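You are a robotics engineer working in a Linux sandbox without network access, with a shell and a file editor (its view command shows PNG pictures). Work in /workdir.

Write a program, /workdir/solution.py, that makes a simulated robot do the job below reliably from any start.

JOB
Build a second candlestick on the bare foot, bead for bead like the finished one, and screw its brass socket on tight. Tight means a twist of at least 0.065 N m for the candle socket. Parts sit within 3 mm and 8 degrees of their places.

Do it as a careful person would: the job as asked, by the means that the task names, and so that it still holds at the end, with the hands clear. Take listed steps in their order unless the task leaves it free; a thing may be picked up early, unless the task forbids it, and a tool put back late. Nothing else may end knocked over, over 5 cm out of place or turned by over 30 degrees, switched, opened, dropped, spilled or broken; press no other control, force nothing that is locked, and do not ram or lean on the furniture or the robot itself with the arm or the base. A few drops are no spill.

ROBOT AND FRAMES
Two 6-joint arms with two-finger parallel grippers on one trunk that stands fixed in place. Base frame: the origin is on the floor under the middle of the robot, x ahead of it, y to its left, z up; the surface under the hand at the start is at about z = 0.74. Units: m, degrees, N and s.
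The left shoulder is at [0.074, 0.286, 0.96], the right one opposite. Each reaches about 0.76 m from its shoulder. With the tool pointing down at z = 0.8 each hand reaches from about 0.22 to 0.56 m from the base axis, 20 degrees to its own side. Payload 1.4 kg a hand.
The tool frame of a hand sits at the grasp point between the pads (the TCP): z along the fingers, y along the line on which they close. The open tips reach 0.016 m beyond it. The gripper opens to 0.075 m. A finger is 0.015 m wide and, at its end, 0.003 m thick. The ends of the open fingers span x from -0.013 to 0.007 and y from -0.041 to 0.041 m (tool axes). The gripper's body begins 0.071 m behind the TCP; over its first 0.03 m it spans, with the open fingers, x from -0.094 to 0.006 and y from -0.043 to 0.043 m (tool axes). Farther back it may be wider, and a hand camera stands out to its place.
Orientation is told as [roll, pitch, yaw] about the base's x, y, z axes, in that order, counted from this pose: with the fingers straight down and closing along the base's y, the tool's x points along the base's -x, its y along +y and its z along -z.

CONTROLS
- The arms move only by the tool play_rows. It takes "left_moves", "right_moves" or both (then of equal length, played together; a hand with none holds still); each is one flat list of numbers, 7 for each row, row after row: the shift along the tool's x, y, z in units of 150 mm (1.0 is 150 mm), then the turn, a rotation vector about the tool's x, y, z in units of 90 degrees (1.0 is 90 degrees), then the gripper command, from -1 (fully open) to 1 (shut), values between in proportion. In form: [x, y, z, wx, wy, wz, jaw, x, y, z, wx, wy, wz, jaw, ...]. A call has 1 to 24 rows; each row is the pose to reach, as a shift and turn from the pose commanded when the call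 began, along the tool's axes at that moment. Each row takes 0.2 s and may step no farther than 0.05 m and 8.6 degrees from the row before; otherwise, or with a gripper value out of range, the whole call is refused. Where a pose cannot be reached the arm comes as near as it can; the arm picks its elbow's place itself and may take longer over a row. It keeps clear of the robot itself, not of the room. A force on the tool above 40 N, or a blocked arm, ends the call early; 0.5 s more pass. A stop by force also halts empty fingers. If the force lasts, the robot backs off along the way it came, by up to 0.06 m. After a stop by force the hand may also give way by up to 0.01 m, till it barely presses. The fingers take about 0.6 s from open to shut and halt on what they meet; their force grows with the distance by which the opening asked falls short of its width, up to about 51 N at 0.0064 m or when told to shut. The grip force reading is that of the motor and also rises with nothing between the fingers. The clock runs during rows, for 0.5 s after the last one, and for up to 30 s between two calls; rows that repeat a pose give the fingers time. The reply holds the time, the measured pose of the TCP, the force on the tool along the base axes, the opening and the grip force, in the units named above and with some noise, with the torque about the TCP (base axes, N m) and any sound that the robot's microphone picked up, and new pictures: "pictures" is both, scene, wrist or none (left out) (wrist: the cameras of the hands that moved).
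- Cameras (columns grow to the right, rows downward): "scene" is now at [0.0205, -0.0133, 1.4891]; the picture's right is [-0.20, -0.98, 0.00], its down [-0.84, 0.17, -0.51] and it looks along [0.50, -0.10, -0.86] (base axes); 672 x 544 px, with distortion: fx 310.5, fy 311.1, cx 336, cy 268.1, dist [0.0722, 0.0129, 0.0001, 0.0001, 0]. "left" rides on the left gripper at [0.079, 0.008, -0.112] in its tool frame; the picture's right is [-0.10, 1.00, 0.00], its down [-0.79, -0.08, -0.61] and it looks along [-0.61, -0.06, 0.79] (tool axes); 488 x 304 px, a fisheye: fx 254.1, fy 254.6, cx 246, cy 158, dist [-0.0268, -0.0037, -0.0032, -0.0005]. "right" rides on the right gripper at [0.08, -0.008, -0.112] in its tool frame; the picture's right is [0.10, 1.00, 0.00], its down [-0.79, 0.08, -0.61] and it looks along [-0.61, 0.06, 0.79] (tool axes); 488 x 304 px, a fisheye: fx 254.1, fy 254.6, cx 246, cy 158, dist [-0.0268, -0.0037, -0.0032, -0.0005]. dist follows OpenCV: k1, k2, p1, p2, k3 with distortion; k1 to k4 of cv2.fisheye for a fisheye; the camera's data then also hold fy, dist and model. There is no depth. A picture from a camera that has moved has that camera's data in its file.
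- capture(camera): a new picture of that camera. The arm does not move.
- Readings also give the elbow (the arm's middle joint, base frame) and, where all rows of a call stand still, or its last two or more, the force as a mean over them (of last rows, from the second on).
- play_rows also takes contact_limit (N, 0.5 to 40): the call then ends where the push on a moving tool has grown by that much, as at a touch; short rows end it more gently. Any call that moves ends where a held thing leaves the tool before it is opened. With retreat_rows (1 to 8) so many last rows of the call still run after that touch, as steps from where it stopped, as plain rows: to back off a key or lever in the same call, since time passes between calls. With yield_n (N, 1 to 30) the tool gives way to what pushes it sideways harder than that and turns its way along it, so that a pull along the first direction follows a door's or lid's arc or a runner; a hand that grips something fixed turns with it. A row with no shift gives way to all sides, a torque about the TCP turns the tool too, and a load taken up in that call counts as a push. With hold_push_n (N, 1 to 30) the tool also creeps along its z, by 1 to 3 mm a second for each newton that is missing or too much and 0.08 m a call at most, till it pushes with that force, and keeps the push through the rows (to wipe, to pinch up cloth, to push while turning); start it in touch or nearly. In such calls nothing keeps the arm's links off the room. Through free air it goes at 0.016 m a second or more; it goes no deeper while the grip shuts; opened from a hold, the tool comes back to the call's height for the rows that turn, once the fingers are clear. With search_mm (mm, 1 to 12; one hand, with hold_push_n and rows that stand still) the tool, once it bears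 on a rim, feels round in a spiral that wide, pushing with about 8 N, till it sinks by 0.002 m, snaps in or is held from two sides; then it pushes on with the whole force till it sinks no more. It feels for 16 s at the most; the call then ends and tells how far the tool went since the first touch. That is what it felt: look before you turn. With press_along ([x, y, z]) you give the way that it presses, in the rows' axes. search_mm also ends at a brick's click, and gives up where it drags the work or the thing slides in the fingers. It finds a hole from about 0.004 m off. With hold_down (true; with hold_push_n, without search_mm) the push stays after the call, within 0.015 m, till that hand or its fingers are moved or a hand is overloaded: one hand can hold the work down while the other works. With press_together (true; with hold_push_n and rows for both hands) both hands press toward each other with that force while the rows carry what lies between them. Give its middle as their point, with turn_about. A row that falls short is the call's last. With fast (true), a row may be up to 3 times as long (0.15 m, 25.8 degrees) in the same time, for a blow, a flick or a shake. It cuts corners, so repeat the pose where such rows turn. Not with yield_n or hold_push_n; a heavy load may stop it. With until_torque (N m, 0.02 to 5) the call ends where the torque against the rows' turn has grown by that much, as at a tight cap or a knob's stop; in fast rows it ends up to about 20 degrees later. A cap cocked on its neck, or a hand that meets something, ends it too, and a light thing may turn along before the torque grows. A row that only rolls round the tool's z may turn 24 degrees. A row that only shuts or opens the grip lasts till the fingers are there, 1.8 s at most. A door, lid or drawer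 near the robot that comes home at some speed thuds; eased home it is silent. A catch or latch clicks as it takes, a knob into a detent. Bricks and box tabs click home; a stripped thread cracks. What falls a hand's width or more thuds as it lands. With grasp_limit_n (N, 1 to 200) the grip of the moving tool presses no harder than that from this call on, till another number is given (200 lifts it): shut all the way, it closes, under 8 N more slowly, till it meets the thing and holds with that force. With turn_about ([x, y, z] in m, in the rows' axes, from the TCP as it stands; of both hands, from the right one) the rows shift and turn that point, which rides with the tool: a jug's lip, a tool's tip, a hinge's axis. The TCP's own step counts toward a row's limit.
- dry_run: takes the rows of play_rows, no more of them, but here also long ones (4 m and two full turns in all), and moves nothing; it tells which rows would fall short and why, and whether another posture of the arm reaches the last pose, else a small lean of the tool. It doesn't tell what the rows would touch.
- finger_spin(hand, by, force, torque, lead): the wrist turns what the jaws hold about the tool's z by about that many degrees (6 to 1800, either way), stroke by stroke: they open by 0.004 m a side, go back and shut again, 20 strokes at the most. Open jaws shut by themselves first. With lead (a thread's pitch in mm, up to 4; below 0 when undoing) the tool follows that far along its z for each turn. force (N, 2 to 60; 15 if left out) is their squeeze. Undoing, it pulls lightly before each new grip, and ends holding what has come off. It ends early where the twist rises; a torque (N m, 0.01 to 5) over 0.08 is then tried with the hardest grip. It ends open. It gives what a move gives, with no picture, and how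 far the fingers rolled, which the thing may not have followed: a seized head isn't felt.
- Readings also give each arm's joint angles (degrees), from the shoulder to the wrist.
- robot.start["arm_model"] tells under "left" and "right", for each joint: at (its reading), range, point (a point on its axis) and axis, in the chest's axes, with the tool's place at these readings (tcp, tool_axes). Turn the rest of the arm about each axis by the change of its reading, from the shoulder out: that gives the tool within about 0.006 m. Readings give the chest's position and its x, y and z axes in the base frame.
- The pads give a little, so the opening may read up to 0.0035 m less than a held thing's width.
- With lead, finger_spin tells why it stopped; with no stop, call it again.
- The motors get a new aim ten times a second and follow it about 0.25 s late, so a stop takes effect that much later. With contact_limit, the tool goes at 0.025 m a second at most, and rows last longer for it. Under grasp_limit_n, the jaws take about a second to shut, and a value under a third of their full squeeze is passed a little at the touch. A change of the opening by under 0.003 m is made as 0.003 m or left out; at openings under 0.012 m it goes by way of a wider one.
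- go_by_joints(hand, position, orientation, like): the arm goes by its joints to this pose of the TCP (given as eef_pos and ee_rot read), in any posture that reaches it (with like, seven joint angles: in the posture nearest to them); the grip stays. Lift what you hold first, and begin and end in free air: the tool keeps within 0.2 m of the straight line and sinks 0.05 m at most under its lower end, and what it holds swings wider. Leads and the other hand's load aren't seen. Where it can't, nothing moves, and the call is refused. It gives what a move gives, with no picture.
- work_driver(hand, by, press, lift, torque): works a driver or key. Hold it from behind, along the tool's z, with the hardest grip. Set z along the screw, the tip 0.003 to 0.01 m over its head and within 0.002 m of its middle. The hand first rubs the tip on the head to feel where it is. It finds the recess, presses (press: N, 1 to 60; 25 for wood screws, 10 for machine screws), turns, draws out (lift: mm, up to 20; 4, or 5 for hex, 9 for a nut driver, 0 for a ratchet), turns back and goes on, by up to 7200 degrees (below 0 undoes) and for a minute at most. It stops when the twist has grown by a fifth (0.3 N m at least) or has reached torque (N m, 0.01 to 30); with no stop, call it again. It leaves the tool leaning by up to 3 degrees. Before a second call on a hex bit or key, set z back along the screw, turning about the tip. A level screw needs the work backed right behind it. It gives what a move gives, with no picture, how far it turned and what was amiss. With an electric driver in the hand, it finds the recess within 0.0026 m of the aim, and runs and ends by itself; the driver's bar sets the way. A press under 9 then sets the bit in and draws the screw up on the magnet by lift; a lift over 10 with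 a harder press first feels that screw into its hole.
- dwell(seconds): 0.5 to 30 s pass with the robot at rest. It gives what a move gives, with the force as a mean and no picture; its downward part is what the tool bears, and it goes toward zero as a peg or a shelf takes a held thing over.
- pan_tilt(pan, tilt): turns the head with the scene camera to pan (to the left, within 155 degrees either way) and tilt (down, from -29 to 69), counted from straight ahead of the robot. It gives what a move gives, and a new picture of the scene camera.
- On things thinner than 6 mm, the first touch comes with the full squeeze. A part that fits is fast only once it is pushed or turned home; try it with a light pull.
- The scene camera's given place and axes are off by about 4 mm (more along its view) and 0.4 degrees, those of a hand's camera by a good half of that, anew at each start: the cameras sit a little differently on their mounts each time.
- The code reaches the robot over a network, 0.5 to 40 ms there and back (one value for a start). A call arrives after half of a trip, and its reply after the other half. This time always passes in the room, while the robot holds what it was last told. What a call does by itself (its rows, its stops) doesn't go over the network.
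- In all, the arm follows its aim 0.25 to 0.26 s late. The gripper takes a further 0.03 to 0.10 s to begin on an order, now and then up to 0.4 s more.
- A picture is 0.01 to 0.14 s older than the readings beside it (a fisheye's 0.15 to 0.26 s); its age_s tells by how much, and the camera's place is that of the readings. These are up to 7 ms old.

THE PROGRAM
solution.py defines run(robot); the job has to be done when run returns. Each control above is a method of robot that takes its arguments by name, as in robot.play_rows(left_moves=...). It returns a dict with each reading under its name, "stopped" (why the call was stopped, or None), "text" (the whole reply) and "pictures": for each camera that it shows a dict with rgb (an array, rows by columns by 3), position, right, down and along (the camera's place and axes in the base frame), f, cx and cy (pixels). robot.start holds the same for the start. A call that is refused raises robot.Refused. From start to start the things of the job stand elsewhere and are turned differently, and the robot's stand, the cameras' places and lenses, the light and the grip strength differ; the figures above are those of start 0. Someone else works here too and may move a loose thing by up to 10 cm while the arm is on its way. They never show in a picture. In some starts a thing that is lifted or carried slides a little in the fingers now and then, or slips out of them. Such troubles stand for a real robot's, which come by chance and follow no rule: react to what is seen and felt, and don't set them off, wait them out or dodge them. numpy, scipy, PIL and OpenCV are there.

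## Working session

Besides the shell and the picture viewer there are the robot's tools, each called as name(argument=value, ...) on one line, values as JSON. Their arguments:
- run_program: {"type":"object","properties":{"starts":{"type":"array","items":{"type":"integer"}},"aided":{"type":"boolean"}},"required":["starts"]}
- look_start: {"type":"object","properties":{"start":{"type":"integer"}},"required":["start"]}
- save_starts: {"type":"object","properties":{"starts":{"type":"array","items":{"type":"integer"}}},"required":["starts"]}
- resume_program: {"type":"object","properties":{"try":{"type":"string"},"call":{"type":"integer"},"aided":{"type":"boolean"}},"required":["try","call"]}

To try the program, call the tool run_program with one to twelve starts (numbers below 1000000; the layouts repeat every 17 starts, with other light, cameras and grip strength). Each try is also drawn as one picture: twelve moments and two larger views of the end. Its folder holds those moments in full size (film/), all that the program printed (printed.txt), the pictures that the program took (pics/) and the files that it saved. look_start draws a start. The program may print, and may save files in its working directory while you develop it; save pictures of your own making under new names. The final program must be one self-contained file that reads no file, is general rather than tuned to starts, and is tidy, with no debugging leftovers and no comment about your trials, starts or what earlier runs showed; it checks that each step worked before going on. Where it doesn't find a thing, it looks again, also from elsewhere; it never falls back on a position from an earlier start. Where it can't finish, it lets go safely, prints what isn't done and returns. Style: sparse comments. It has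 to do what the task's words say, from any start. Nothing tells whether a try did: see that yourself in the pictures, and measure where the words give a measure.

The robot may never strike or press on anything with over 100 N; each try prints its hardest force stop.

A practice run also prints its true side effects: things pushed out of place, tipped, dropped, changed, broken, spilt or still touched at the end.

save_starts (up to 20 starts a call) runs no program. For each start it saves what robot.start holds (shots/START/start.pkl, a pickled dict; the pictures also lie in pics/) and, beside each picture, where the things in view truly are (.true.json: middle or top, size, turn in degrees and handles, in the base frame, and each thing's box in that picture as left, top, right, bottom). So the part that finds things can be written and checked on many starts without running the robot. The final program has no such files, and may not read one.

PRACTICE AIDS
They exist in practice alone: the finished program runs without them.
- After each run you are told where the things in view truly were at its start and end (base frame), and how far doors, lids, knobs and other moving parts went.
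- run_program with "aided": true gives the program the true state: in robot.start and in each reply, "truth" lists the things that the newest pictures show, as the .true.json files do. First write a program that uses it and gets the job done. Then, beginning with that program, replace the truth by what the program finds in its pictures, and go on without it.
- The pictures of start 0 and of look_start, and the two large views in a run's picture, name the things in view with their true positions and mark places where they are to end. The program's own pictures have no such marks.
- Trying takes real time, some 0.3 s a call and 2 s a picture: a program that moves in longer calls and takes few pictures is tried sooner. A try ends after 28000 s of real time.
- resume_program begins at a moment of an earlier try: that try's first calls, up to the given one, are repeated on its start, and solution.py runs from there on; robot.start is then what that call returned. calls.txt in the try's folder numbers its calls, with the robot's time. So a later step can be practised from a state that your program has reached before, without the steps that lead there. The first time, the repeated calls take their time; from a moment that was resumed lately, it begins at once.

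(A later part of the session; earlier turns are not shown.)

View /workdir/scratch/m.png

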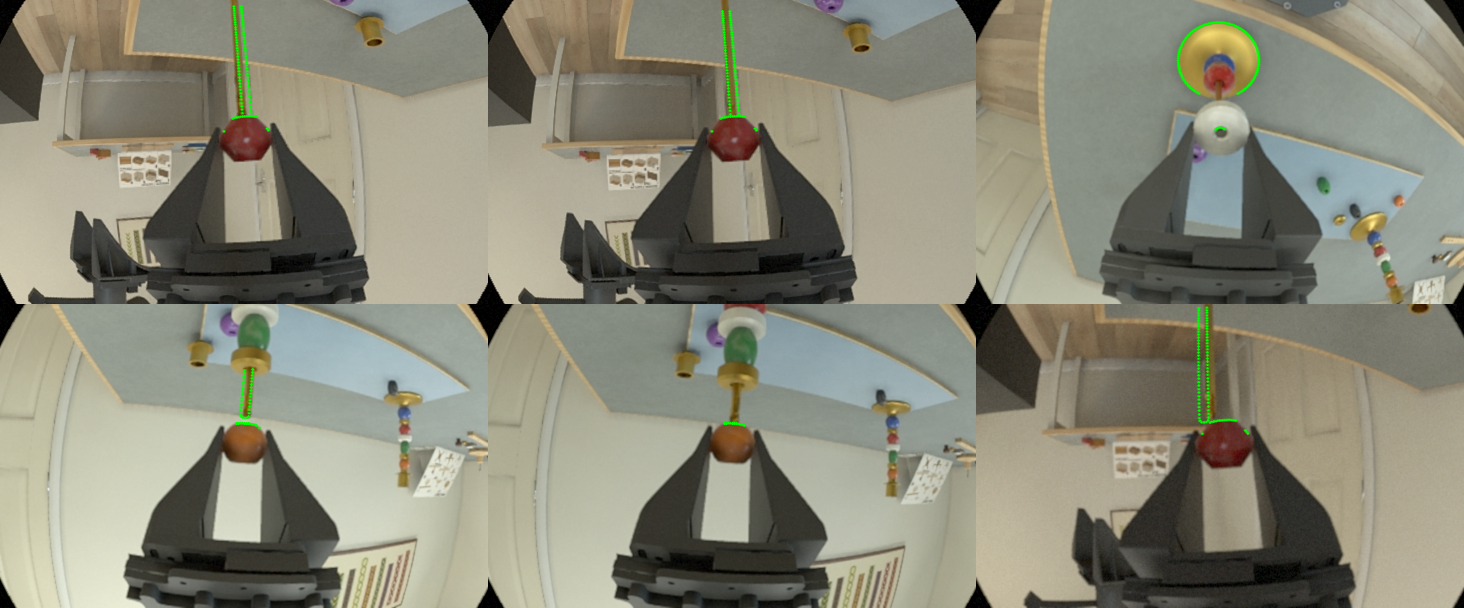

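```bash
cd /workdir && cat > tools/dips.py <<'EOF'
import re,sys,glob,numpy as np
def vecs(l): return [np.array(x.split(),float) for x in re.findall(r'\[([-\d. e]+)\]',l.split('s]',1)[1])]
rows=[]
for pat in sys.argv[1:]:
  for f in sorted(glob.glob('/workdir/runs/%s/notes.txt'%pat)):
    n=0
    for l in open(f):
        w=l.split()
        if len(w)<4: continue
        if w[2]=='grip': kind,side,lean=w[3],w[4][0],w[5]
        if w[2]=='miss': last=vecs(l); n+=1
        if w[2]=='dipped':
            v=vecs(l)
            if len(v)==2 and len(last)==2: rows.append((f.split('/')[-2],w[0][1:],kind,side,int(lean),n,last[0],last[1],v[0],v[1]))
            n=0
ok=lambda r:r[9][2]>(2.5 if r[2]=='socket' else 5)
R=[r for r in rows if abs(r[4])<=30]
print(len(R),'dips',sum(map(ok,R)),'ok; sightings',np.bincount([r[5] for r in R]))
for lo,hi in((0,.5),(.5,1.2),(1.2,1.7),(1.7,2.3),(2.3,9)):
    s=[r for r in R if lo<=np.hypot(*r[7][:2])<hi]; print(lo,hi,len(s),sum(map(ok,s)))
E=np.array([r[6]-r[7] for r in R]); print('error',E.mean(0).round(2),E.std(0).round(2))
for r in R:
    if not ok(r) or abs(r[8][2]-r[9][2])>2.5: print(*r)
EOF
python3 tools/dips.py '02[34]_*'
```

```text
46 dips 43 ok; sightings [ 0 22 18  4  2]
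0 0.5 10 10
0.5 1.2 20 18
1.2 1.7 10 10
1.7 2.3 6 5
2.3 9 0 0
error [0.44 0.   0.45] [0.84 0.72 1.11]
023_start1 289 spacer r -10 2 [-0.5 -0.3 -5.3] [ 0.   0.  -8.5] [ 0.3 -0.   8.5] [1.  0.  5.5]
024_start4 335 green r 0 1 [-0.4  0.4 -4.9] [-2.  1. -2.] [ 1.8  0.1 11.9] [ 0.  1. 15.]
024_start5 333 white r 0 1 [ 0.6 -0.  -5.8] [ 1.  0. -7.] [ 3.4 -0.3  3.3] [4. 0. 1.]
024_start5 342 white r 0 2 [-0.1 -0.6 -6. ] [ 1.  0. -9.] [ 1.3 -0.4  4.8] [2. 0. 2.]
024_start5 347 white r 0 1 [-0.1  0.2 -4.4] [ 2.  1. -7.] [3.5 0.9 3.2] [4. 1. 1.]
024_start5 358 white r 0 3 [-0.1 -0.7 -6.2] [-1.  0. -9.] [ 0.5  0.2 10.7] [1. 1. 8.]
```

```bash
cd /workdir && wc -l src/*.py && ls runs | tail -20
```

```text
   183 src/arm.py
    72 src/arm0.py
   153 src/base.py
   102 src/bench.py
   143 src/calib.py
    51 src/camera.py
   137 src/cell.py
    75 src/fit.py
   137 src/grasp.py
   205 src/handle.py
   241 src/job.py
    63 src/model.py
    68 src/pose.py
    63 src/rec.py
   147 src/shapes.py
   140 src/space.py
   154 src/spot.py
  2134 total
016_start39
016_start41
016_start42
016_start43
016_start46
016_start48
016_start50
017_start28
018_start0
019_start0
020_start0
021_start0
022_start0
023_start0
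023_start1
023_start2
024_start0
024_start3
024_start4
024_start5
```

```bash
cd /workdir && cat src/job.py
```

```text
# shifts (m, along the tool's x and y) with which to try a part on the rod's tip
FEELERS = np.array([(0, 0, 0), (0, 0, 0), (2, 0, 0), (-2, 0, 0), (0, 2, 0), (0, -2, 0), (3.5, 0, 0), (-3.5, 0, 0)]) / 1000
# the twist (N m) beyond that of free turning at which the socket is left; it is tight from 0.065 on
FIRM_TWIST = 0.17
SCREWING_GRIP = Body('socket', [-0.003, 0, 0.013], [0, 0, -1])


class Job(Handling):
    """The steps of building the candlestick."""

    def __init__(self, robot):
        super().__init__(robot)
        self.wanted, self.built, self.twists = None, 0, [0.07] * 3
        self.unchecked = self.tight = self.done = False

    def read_model(self):
        bench = self.bench
        bench.model, views = self.examine_stand(bench.model, (20, 30))
        kinds, clearness = read_beads(bench.model, views)
        note('model', kinds, clearness)
        if clearness < 0.45:
            raise Trouble('the beads of the finished candlestick are not clear to see')
        self.wanted = kinds + ['socket']

    def foot_is_ready(self):
        return self.bench.foot.examined and self.bench.foot.tilt() < 2 and self.screwing_arms()

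    def ready_foot(self):
        """Examines the bare foot and moves it if it leans or stands where no hand can screw on it."""
        self.bench.foot, views = self.examine_stand(self.bench.foot, (30, 50))
        if not self.foot_is_ready():
            self.set_down(self.take(self.bench.foot, views))

    def sight_foot(self, view):
        bench, foot = self.bench, self.bench.foot
        seen = fit(Body('foot', foot.p, foot.axis, 0.0015, 0.001), [view], (5, 3, 2, 1.5), [(UP, foot.p[2], 0.0002)],
                   bench.things + bench.threaded() + self.loads())
        note('rod', (seen.p - foot.p) * 1000, seen.score, versus(seen))
        if seen.score < 0.4:
            foot.examined = False
            raise Trouble('the foot is not where it was seen')
        foot.p = seen.p

    def sight_rod(self, arm):
        """Measures the part in the hand and the rod in one picture; gives the way from the part's bore to the rod's tip."""
        view = arm.look()
        self.check_hold(arm, view)
        self.sight_foot(view)
        return self.bench.foot.at(TIP) - arm.carried().at(-arm.held.shape.half)

    def nudge(self, arm, shift):
        """Shifts the held part sideways by the wrist alone, whose joints make the finest steps."""
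        mouth = arm.kin.pose(arm.q)[1] @ arm.held.at(-arm.held.shape.half)
        jacobian = arm.kin.jacobian(arm.q)
        slopes = (jacobian[:3] + np.cross(jacobian[3:].T, mouth).T)[:2, 3:]
        step = np.linalg.solve(slopes.T @ slopes + np.eye(3) * 0.0003 ** 2, slopes.T @ shift[:2])
        goal = arm.q + np.concatenate([np.zeros(3), step])
        arm.settle(goal, np.array([9, 9, 9, 0.12, 0.15, 0.3]), 3)

    def dip(self, arm, feeler):
        """Lines the part up over the tip and lowers it by the shoulder alone; tells whether the rod went in."""
        for _ in range(4):
            miss = self.sight_rod(arm) + feeler
            note('miss', miss * 1000, truly(arm))
            if norm(miss[:2]) < 0.001:
                break
            self.nudge(arm, miss)
        above, self.bench.stack, self.unchecked = arm.q, self.wanted[:self.built + 1], True
        arm.follow([above, above + [0, (miss[2] - 0.011) / arm.kin.jacobian(above)[2, 1], 0, 0, 0, 0]], 0.003, free=False)
        miss = self.sight_rod(arm)
        note('dipped', miss * 1000, truly(arm))
        entered = miss[2] > (0.002 if arm.held.kind == 'socket' else 0.005) and norm(miss[:2]) < 0.004
        if not entered:
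            arm.follow([arm.q, above], 0.003, free=False)
        return entered

    def find_rod(self, arm, R):
        """Brings the held part's bore on to the rod's tip."""
        foot, held = self.bench.foot, arm.held
        height = next((height for height in (0.055, 0.042) if arm.kin.solve(*over_rod(foot, held, R, height))[1] > 2), 0.03)
        self.travel(arm, arm.kin.solve(*over_rod(foot, held, R, height))[0], speed=0.02)
        self.sight_rod(arm)
        try:
            for feeler in FEELERS:
                arm.glide(*over_rod(foot, arm.held, R, 0.005))
                if self.dip(arm, R @ feeler):
                    return
                if abs(lean_of(arm.held) - lean_of(held)) > 10:
                    break
            raise Trouble('the %s part does not go on the rod' % held.kind)
        except Trouble:
            self.leave_rod(arm, held)
            raise

    def leave_rod(self, arm, held):
        """Rises along the rod; fingers that are to hold nothing open first."""
        if not arm.held:
            arm.release(grip_width(held.kind) + 0.014)
        arm.glide(*over_rod(self.bench.foot, held, arm.kin.pose(arm.q)[1], 0.03), speed=0.015)

    def thread(self, arm, R):
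        depth = rod_depth(self.bench, arm.held)
        self.find_rod(arm, R)
        held = arm.held
        try:
            arm.glide(*over_rod(self.bench.foot, held, R, -depth), 0.008, free=False)
            note('lowered', truly(arm))
        finally:
            arm.forget_load()
            self.leave_rod(arm, held)
        arm.grip(JAW_SPAN)

    def turn_hand(self, arm, held, first, last, height):
        """Turns the upright hand about the rod, with the socket's underside that high over the tip."""
        way = [arm.kin.solve(*over_rod(self.bench.foot, held, tool_axes(yaw), height))[0]
               for yaw in np.linspace(first, last, 2 + int(abs(last - first) / 5))]
        return arm.follow([arm.q] + way[1:], free=False)

    def stroke(self, arm, held, high, low):
        """Turns the socket clockwise under a light push, till the wrist's range ends or the twist has clearly grown."""
        arm.grip(0.0, 7, grasp_limit_n=35)
        if not 0.022 < arm.width < 0.031:
            raise Trouble('the fingers missed the socket')
        arm.burden, yaws = -0.4, np.linspace(high, low, 1 + round((high - low) / 20))
        for first, last in zip(yaws, yaws[1:]):
            self.twists.append(self.turn_hand(arm, held, first, last, -0.005)[arm.side + '_torque'][2])
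            self.tight = self.twists[-1] - np.median(self.twists) > FIRM_TWIST
            if self.tight:
                break
        note('stroke', np.array(self.twists[1 - len(yaws):]), arm.width, (self.bench.foot.at(TIP) - held.moved(*arm.kin.pose(arm.q)).at(-0.019)) * 1000, screwed())

    def screw_on(self, arm):
        """Sets the socket on the rod, if the hand holds it, and screws it down in strokes."""
        foot = self.bench.foot
        low, high = stroke_range(arm, foot)
        note('range', arm.side, low, high)
        if arm.held:
            self.find_rod(arm, tool_axes(high))
        else:
            arm.grip(0.045)
            self.travel(arm, arm.kin.solve(*over_rod(foot, SCREWING_GRIP, tool_axes(high), 0.03))[0], speed=0.02)
            self.sight_foot(arm.look())
            arm.glide(*over_rod(foot, SCREWING_GRIP, tool_axes(high), -0.004))
        self.unchecked = True
        try:
            for _ in range(int(3300 / (high - low))):
                self.stroke(arm, arm.held or SCREWING_GRIP, high, low)
                if self.tight:
                    return
                arm.release(0.04)
                self.turn_hand(arm, SCREWING_GRIP, low, high, -0.004)
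            raise Trouble('the socket does not come tight')
        finally:
            arm.forget_load()
            self.leave_rod(arm, SCREWING_GRIP)

    def check_stack(self):
        """Looks whether the part last brought to the rod is on it, and whether a tight socket is down on the beads."""
        bench, views = self.bench, []
        for dip in (22, 32):
            views.append(self.look_at(bench.foot, 0.22, dip, views))
            self.sight_foot(views[-1])
            note('shown', np.array(beads_shown(bench.foot, views[-1:], bench.stack)))
            if beads_shown(bench.foot, views[-1:], bench.stack)[-1] > 0.35:
                break
        else:
            self.built, self.unchecked, self.tight = len(bench.stack) - 1, False, False
            raise Trouble('the %s part is not on the rod' % bench.stack.pop())
        self.detours *= self.built == len(bench.stack)
        self.built, self.unchecked = len(bench.stack), False
        if self.tight:
            gap = socket_gap(bench.foot, bench.threaded()[-1], views)
            note('gap', gap * 1000, screwed())
            self.done = self.tight = gap < 0.003
            if not self.done:
                raise Trouble('the socket is not down on the beads')

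    def add_part(self, kind):
        parts = self.search(kind)
        arm = self.take(*self.examine(parts[self.detours // 4 % len(parts)]))
        direct = self.can_put_on(arm, arm.held)
        if not direct:
            self.set_down(arm)
        elif kind == 'socket':
            self.screw_on(arm)
        else:
            self.thread(arm, direct[1])

    def step(self):
        """Does whatever has to come next, by what the cameras show now."""
        if self.doubt:
            return self.get_bearings()
        bench, loaded = self.bench, [arm for arm in self.arms if arm.held]
        if not loaded or loaded[0].held.kind != 'foot':
            self.survey()
        if loaded:
            self.check_hold(loaded[0], loaded[0].look())
            self.set_down(loaded[0])
        elif self.wanted is None:
            self.read_model()
        elif not self.foot_is_ready():
            self.ready_foot()
        elif self.unchecked:
            self.check_stack()
        else:
            if len(bench.stack) < len(self.wanted):
                self.add_part(self.wanted[len(bench.stack)])
            else:
                self.screw_on(min(self.screwing_arms(), key=lambda arm: arm.kin.distance(bench.foot.p)))
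            if self.unchecked:
                self.check_stack()

    def attempt(self, action, *arguments):
        try:
            action(*arguments)
        except Exception as trouble:
            note('TROUBLE', trouble, '' if isinstance(trouble, Trouble) else traceback.format_exc())
            self.detours += 1

    def work(self):
        for _ in range(100):
            if self.done or self.detours > 14:
                break
            self.attempt(self.step)
        for arm in self.arms:
            if arm.held:
                self.attempt(self.set_down, arm)
            self.attempt(self.park, arm)
        if self.done:
            print('The candlestick is built and its socket is tight.')
        elif self.wanted is None:
            print('Not done: the finished candlestick could not be read, so nothing was built.')
        else:
            missing = self.wanted[self.built:]
            print('Not done: the socket is not tight%s.' % (', and still to go on are ' + ', '.join(missing) if missing else ''))


def run(robot):
    Job(robot).work()
```

```bash
cd /workdir && cat src/handle.py
```

```text
FOOT_MASS = 0.5
LEANS = range(-90, 91, 10)


class Handling(Cell):
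    """Examining, taking and setting down the parts."""

    detours = 0

    def examine_stand(self, rough, dips):
        bench, views = self.bench, []
        for dip in dips:
            views.append(self.look_at(rough, 0.22, dip, views, views[-1].arm if views else None))
        others = bench.things + (bench.threaded() if rough is bench.foot else [])
        stand = find_stand(rough, views, bench.desk, others, rough is bench.foot)
        note('stand', stand.p, stand.tilt(), stand.score, versus(stand))
        if stand.score < 0.45:
            raise Trouble('a foot is not where it was seen')
        return bench.rest(stand, views, others), views

    def examine(self, rough):
        """The exact pose of a loose part, and the views that gave it."""
        bench, views = self.bench, []
        for dip in (42, 60):
            views.append(self.look_at(rough, 0.165, dip, views, views[-1].arm if views else None))
            body = find_pose(rough, views, bench.others(rough))
            if body is None:
                bench.things.remove(rough)
                raise Trouble('the %s part is not where it was seen' % rough.kind)
            if body.tilt() < 6 and body.score > 0.55 and bench.is_level(body):
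                break
        bench.things[bench.things.index(rough)] = body
        bench.rest(body, views, bench.others(body))
        bench.add_from(views[-1])
        note('examined', body.kind, len(views), body.p, body.tilt(), body.score, versus(body))
        return body, views

    def screwing_arms(self):
        return [arm for arm in self.arms if np.ptp(stroke_range(arm, self.bench.foot)) >= 85]

    def builders(self, kind):
        """The arms that can put on such a part if it stands upright."""
        if kind == 'socket':
            return self.screwing_arms()
        return [arm for arm in self.arms if any(rod_approach(arm, self.bench, held_at(kind, lean)) for lean in (0, 20))]

    def can_put_on(self, arm, held):
        if held.kind == 'foot' or abs(held.axis[1]) > 0.15:
            return None
        if held.kind == 'socket' and (abs(lean_of(held)) > 6 or arm not in self.screwing_arms()):
            return None
        return rod_approach(arm, self.bench, held)

    def spots_for(self, body):
        """Free places (x, y, z, cost) where the body would be handier."""
        bench = self.bench
        spots = bench.free_spots(body.shape.radius, 0.02, [body])
        far = np.array([arm.kin.distance(spots) for arm in self.arms])
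        if body.kind == 'foot':
            cost = 40 * np.maximum(far.min(0) - 0.37, 0) + 20 * np.maximum(0.27 - far.min(0), 0)
            cost += 15 * np.maximum(far.max(0) - 0.46, 0) + 100 * (far.min(0) > 0.395)
        else:
            reach = far[[self.arms.index(arm) for arm in self.builders(body.kind) or self.arms]]
            cost = (30 * np.maximum(np.abs(reach - 0.36) - 0.05, 0) + 100 * (reach > 0.455)).min(0)
            cost += 30 * np.maximum(0.29 - spots[:, 0], 0)
        cost += 2 * norm((spots - body.p)[:, :2]) + 40 * np.maximum(0.05 - bench.free_room(spots, [body]) + body.shape.radius, 0)
        return np.column_stack([spots, cost])[np.argsort(cost)[:120]]

    def choose_grip(self, body):
        """The grip that leads most surely to the rod: straight on to it if possible, else by a handier place."""
        bench, spots, outcomes, best = self.bench, self.spots_for(body), {}, None
        grips = [grip for arm in self.arms for grip in find_grips(arm, bench, body, (20, 30, 40, 45) if body.kind == 'foot' else LEANS)]
        if body.kind in ('blue', 'purple', 'orange', 'green', 'black') and body.tilt() > 30:
            grips += [grip for arm in self.arms for grip in find_grips(arm, bench, body, range(-30, 46, 15), True)]
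        for grip in sorted(grips, key=lambda grip: grip.cost + 8 * grip.askew):
            key = grip.arm, grip.lean, grip.askew
            if best and grip.cost + 8 * grip.askew > best.total:
                break
            if key not in outcomes:
                direct = not grip.askew and self.can_put_on(grip.arm, grip.held)
                if direct:
                    outcomes[key] = direct[0] + abs(grip.lean) / 30
                else:
                    down = set_down_pose(grip.arm, bench, grip.held, spots, [body])
                    outcomes[key] = down[0] + 4 + 4 * grip.askew if down else np.inf
            grip.total = grip.cost + outcomes[key] + self.rng.uniform(0, 0.1 + 0.6 * max(self.detours - 2, 0))
            best = grip if grip.total < (best.total if best else 100) else best
        if best is None:
            raise Trouble('there is no way to take the %s part' % body.kind)
        return best

    def hover(self, grip, body, views):
        """Brings the open hand before the body and sees that it is still there, with room for the fingers."""
        bench, arm = self.bench, grip.arm
        self.park(self.other(arm))
        arm.grip(grip.gap)
        self.travel(arm, arm.kin.solve(*grip.pose(body, HOVER))[0], [body] if body.kind == 'foot' else [])
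        view = arm.look()
        others = bench.things + bench.threaded() if body.kind == 'foot' else bench.others(body)
        seen = fit(Body(body.kind, body.p, body.axis, 0.002, 0.02), [view], (4, 2.5, 1.5), others=others)
        note('hover', (seen.p - body.p) * 1000, seen.score)
        if seen.score < 0.25 or norm(across(seen.p - body.p, unit(body.p - view.p))) > 0.004:
            raise Trouble('the %s part is not where it was seen' % body.kind)
        bench.rest(body, views + [view], others)
        bench.add_from(view)
        if clearances(arm, bench, [arm.kin.solve(*grip.pose(body))[0]], grip.gap, [body])[0] < -0.003:
            raise Trouble('something lies in the way of the fingers')

    def close_on(self, grip, body):
        arm, (p, R) = grip.arm, grip.pose(body)
        try:
            goal = arm.glide(p, R)
            if norm(arm.kin.pose(arm.q)[0] - p) > 0.0015:
                arm.settle(goal, 0.2, 2)
            note('at grip', (arm.kin.pose(arm.q)[0] - p) @ R * 1000)
            arm.grip(0.0, 7, grasp_limit_n=50 if body.kind == 'foot' else 18)
            note('closed', arm.width, grip.width, arm.reply[arm.side + '_finger_force'])
            if not max(grip.width - (0.012 if grip.askew else 0.0045), 0.002) < arm.width < grip.width + 0.003:
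                raise Trouble('the fingers missed the %s part' % body.kind)
        except Trouble:
            self.let_go(arm, grip.gap)
            raise
        p, R = arm.source = arm.kin.pose(arm.q)
        arm.held, arm.gap = grip.held, arm.width
        arm.held.p = R.T @ (body.p - p) * [1, 0, 1]

    def take(self, body, views):
        """Picks the body up and gives the arm that holds it."""
        grip = self.choose_grip(body)
        arm = grip.arm
        note('grip', body.kind, arm.side, grip.lean, grip.askew, grip.gap, grip.cost, grip.total)
        try:
            self.hover(grip, body, views)
            self.close_on(grip, body)
        finally:
            body.examined = False
        if body.kind == 'foot':
            arm.burden = FOOT_MASS
        else:
            self.bench.things.remove(body)
        p, R = arm.source
        height = 0.06 if body.kind == 'foot' else 0.04
        lifts = [p + height * UP - back * across(R[:, 2], UP) for back in (0, 0.03, 0.06)] + [p - HOVER * R[:, 2]]
        arm.glide(next((top for top in lifts if arm.line(top)), lifts[-1]), speed=0.01)
        self.check_hold(arm, arm.look(), True)
        return arm

    def check_hold(self, arm, view, fresh=False):
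        """Measures how the part lies in the fingers."""
        held = arm.held
        if arm.width < (0.002 if held.kind == 'foot' else 0.007):
            arm.forget_load()
            raise Trouble('the %s part has slipped out' % held.kind)
        if abs(arm.width - arm.gap) > 0.004:
            arm.gap = arm.width
            raise Trouble('the %s part has turned in the fingers' % held.kind)
        own = copy.copy(view)
        own.p, own.R = arm.eye, arm.eye_axes
        own.dull = held.shape.colour == 'brass'
        middle, level = np.array([0.0, 1.0, 0.0]), unit(np.cross([0, 1, 0], arm.kin.pose(arm.q)[1][2]))
        trials = [fit(Body(held.kind, held.p, held.axis, 0.001, 0.03), [own], (3, 2, 1.5), [(middle, 0.0, 0.0004)]),
                  fit(Body(held.kind, held.p, held.axis, 0.005, 0.1), [own], (10, 7, 4, 2.5, 1.5),
                      [(middle, 0.0, 0.0004), (level, level @ held.p, 0.0012)])]
        if trials[1].score > trials[0].score + 0.15:
            arm.held = trials[1]
        elif fresh or norm(across(trials[0].p - held.p, unit(held.p - own.p))) > 0.0004:
            arm.held = trials[0]
        note('held', arm.held.p * 1000, lean_of(arm.held), arm.held.axis[1], [round(t.score, 2) for t in trials], arm.width, versus(arm.carried()))

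    def let_go(self, arm, gap):
        """Opens the fingers and draws them back."""
        arm.release(gap)
        p, R = arm.kin.pose(arm.q)
        backs = [p - back * R[:, 2] for back in (HOVER, 0.03, 0.015)] + [p + 0.02 * UP]
        arm.glide(next((back for back in backs if arm.line(back)), p), speed=0.012)

    def set_down(self, arm):
        """Sets the held part on a handy free spot, or else back where it was taken."""
        bench, held = self.bench, arm.held
        self.detours += 1
        skip = [bench.foot] if held.kind == 'foot' else []
        down = set_down_pose(arm, bench, held, self.spots_for(bench.foot if skip else arm.carried()), skip)
        for p, R in ([down[1:]] if down else []) + [arm.source]:
            if self.try_travel(arm, arm.kin.solve(p + (0.06 if skip else 0.04) * UP, R)[0], skip, speed=0.015):
                break
        else:
            raise Trouble('there is no way to set the %s part down' % held.kind)
        note('set down', down and down[0], p, held.moved(p, R).tilt())
        view = arm.look()
        self.check_hold(arm, view)
        bench.add_from(view, self.loads())
        before, now = held.moved(p, R), arm.held.moved(p, R)
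        if p is not arm.source[0] and bench.free_room(now.at(-now.shape.half)[None], skip)[0] < now.shape.radius:
            raise Trouble('the spot for the %s part is not free' % held.kind)
        try:
            arm.glide(p + (before.lowest() - now.lowest() - (0.002 if skip else 0.0)) * UP, R, 0.006)
            note('down', (arm.kin.pose(arm.q)[0] - p) * 1000, versus(arm.carried()))
        finally:
            if skip:
                bench.foot = now
            else:
                bench.things.append(now)
            self.let_go(arm, grip_width(held.kind) + (0.03 if skip else 0.016))
```

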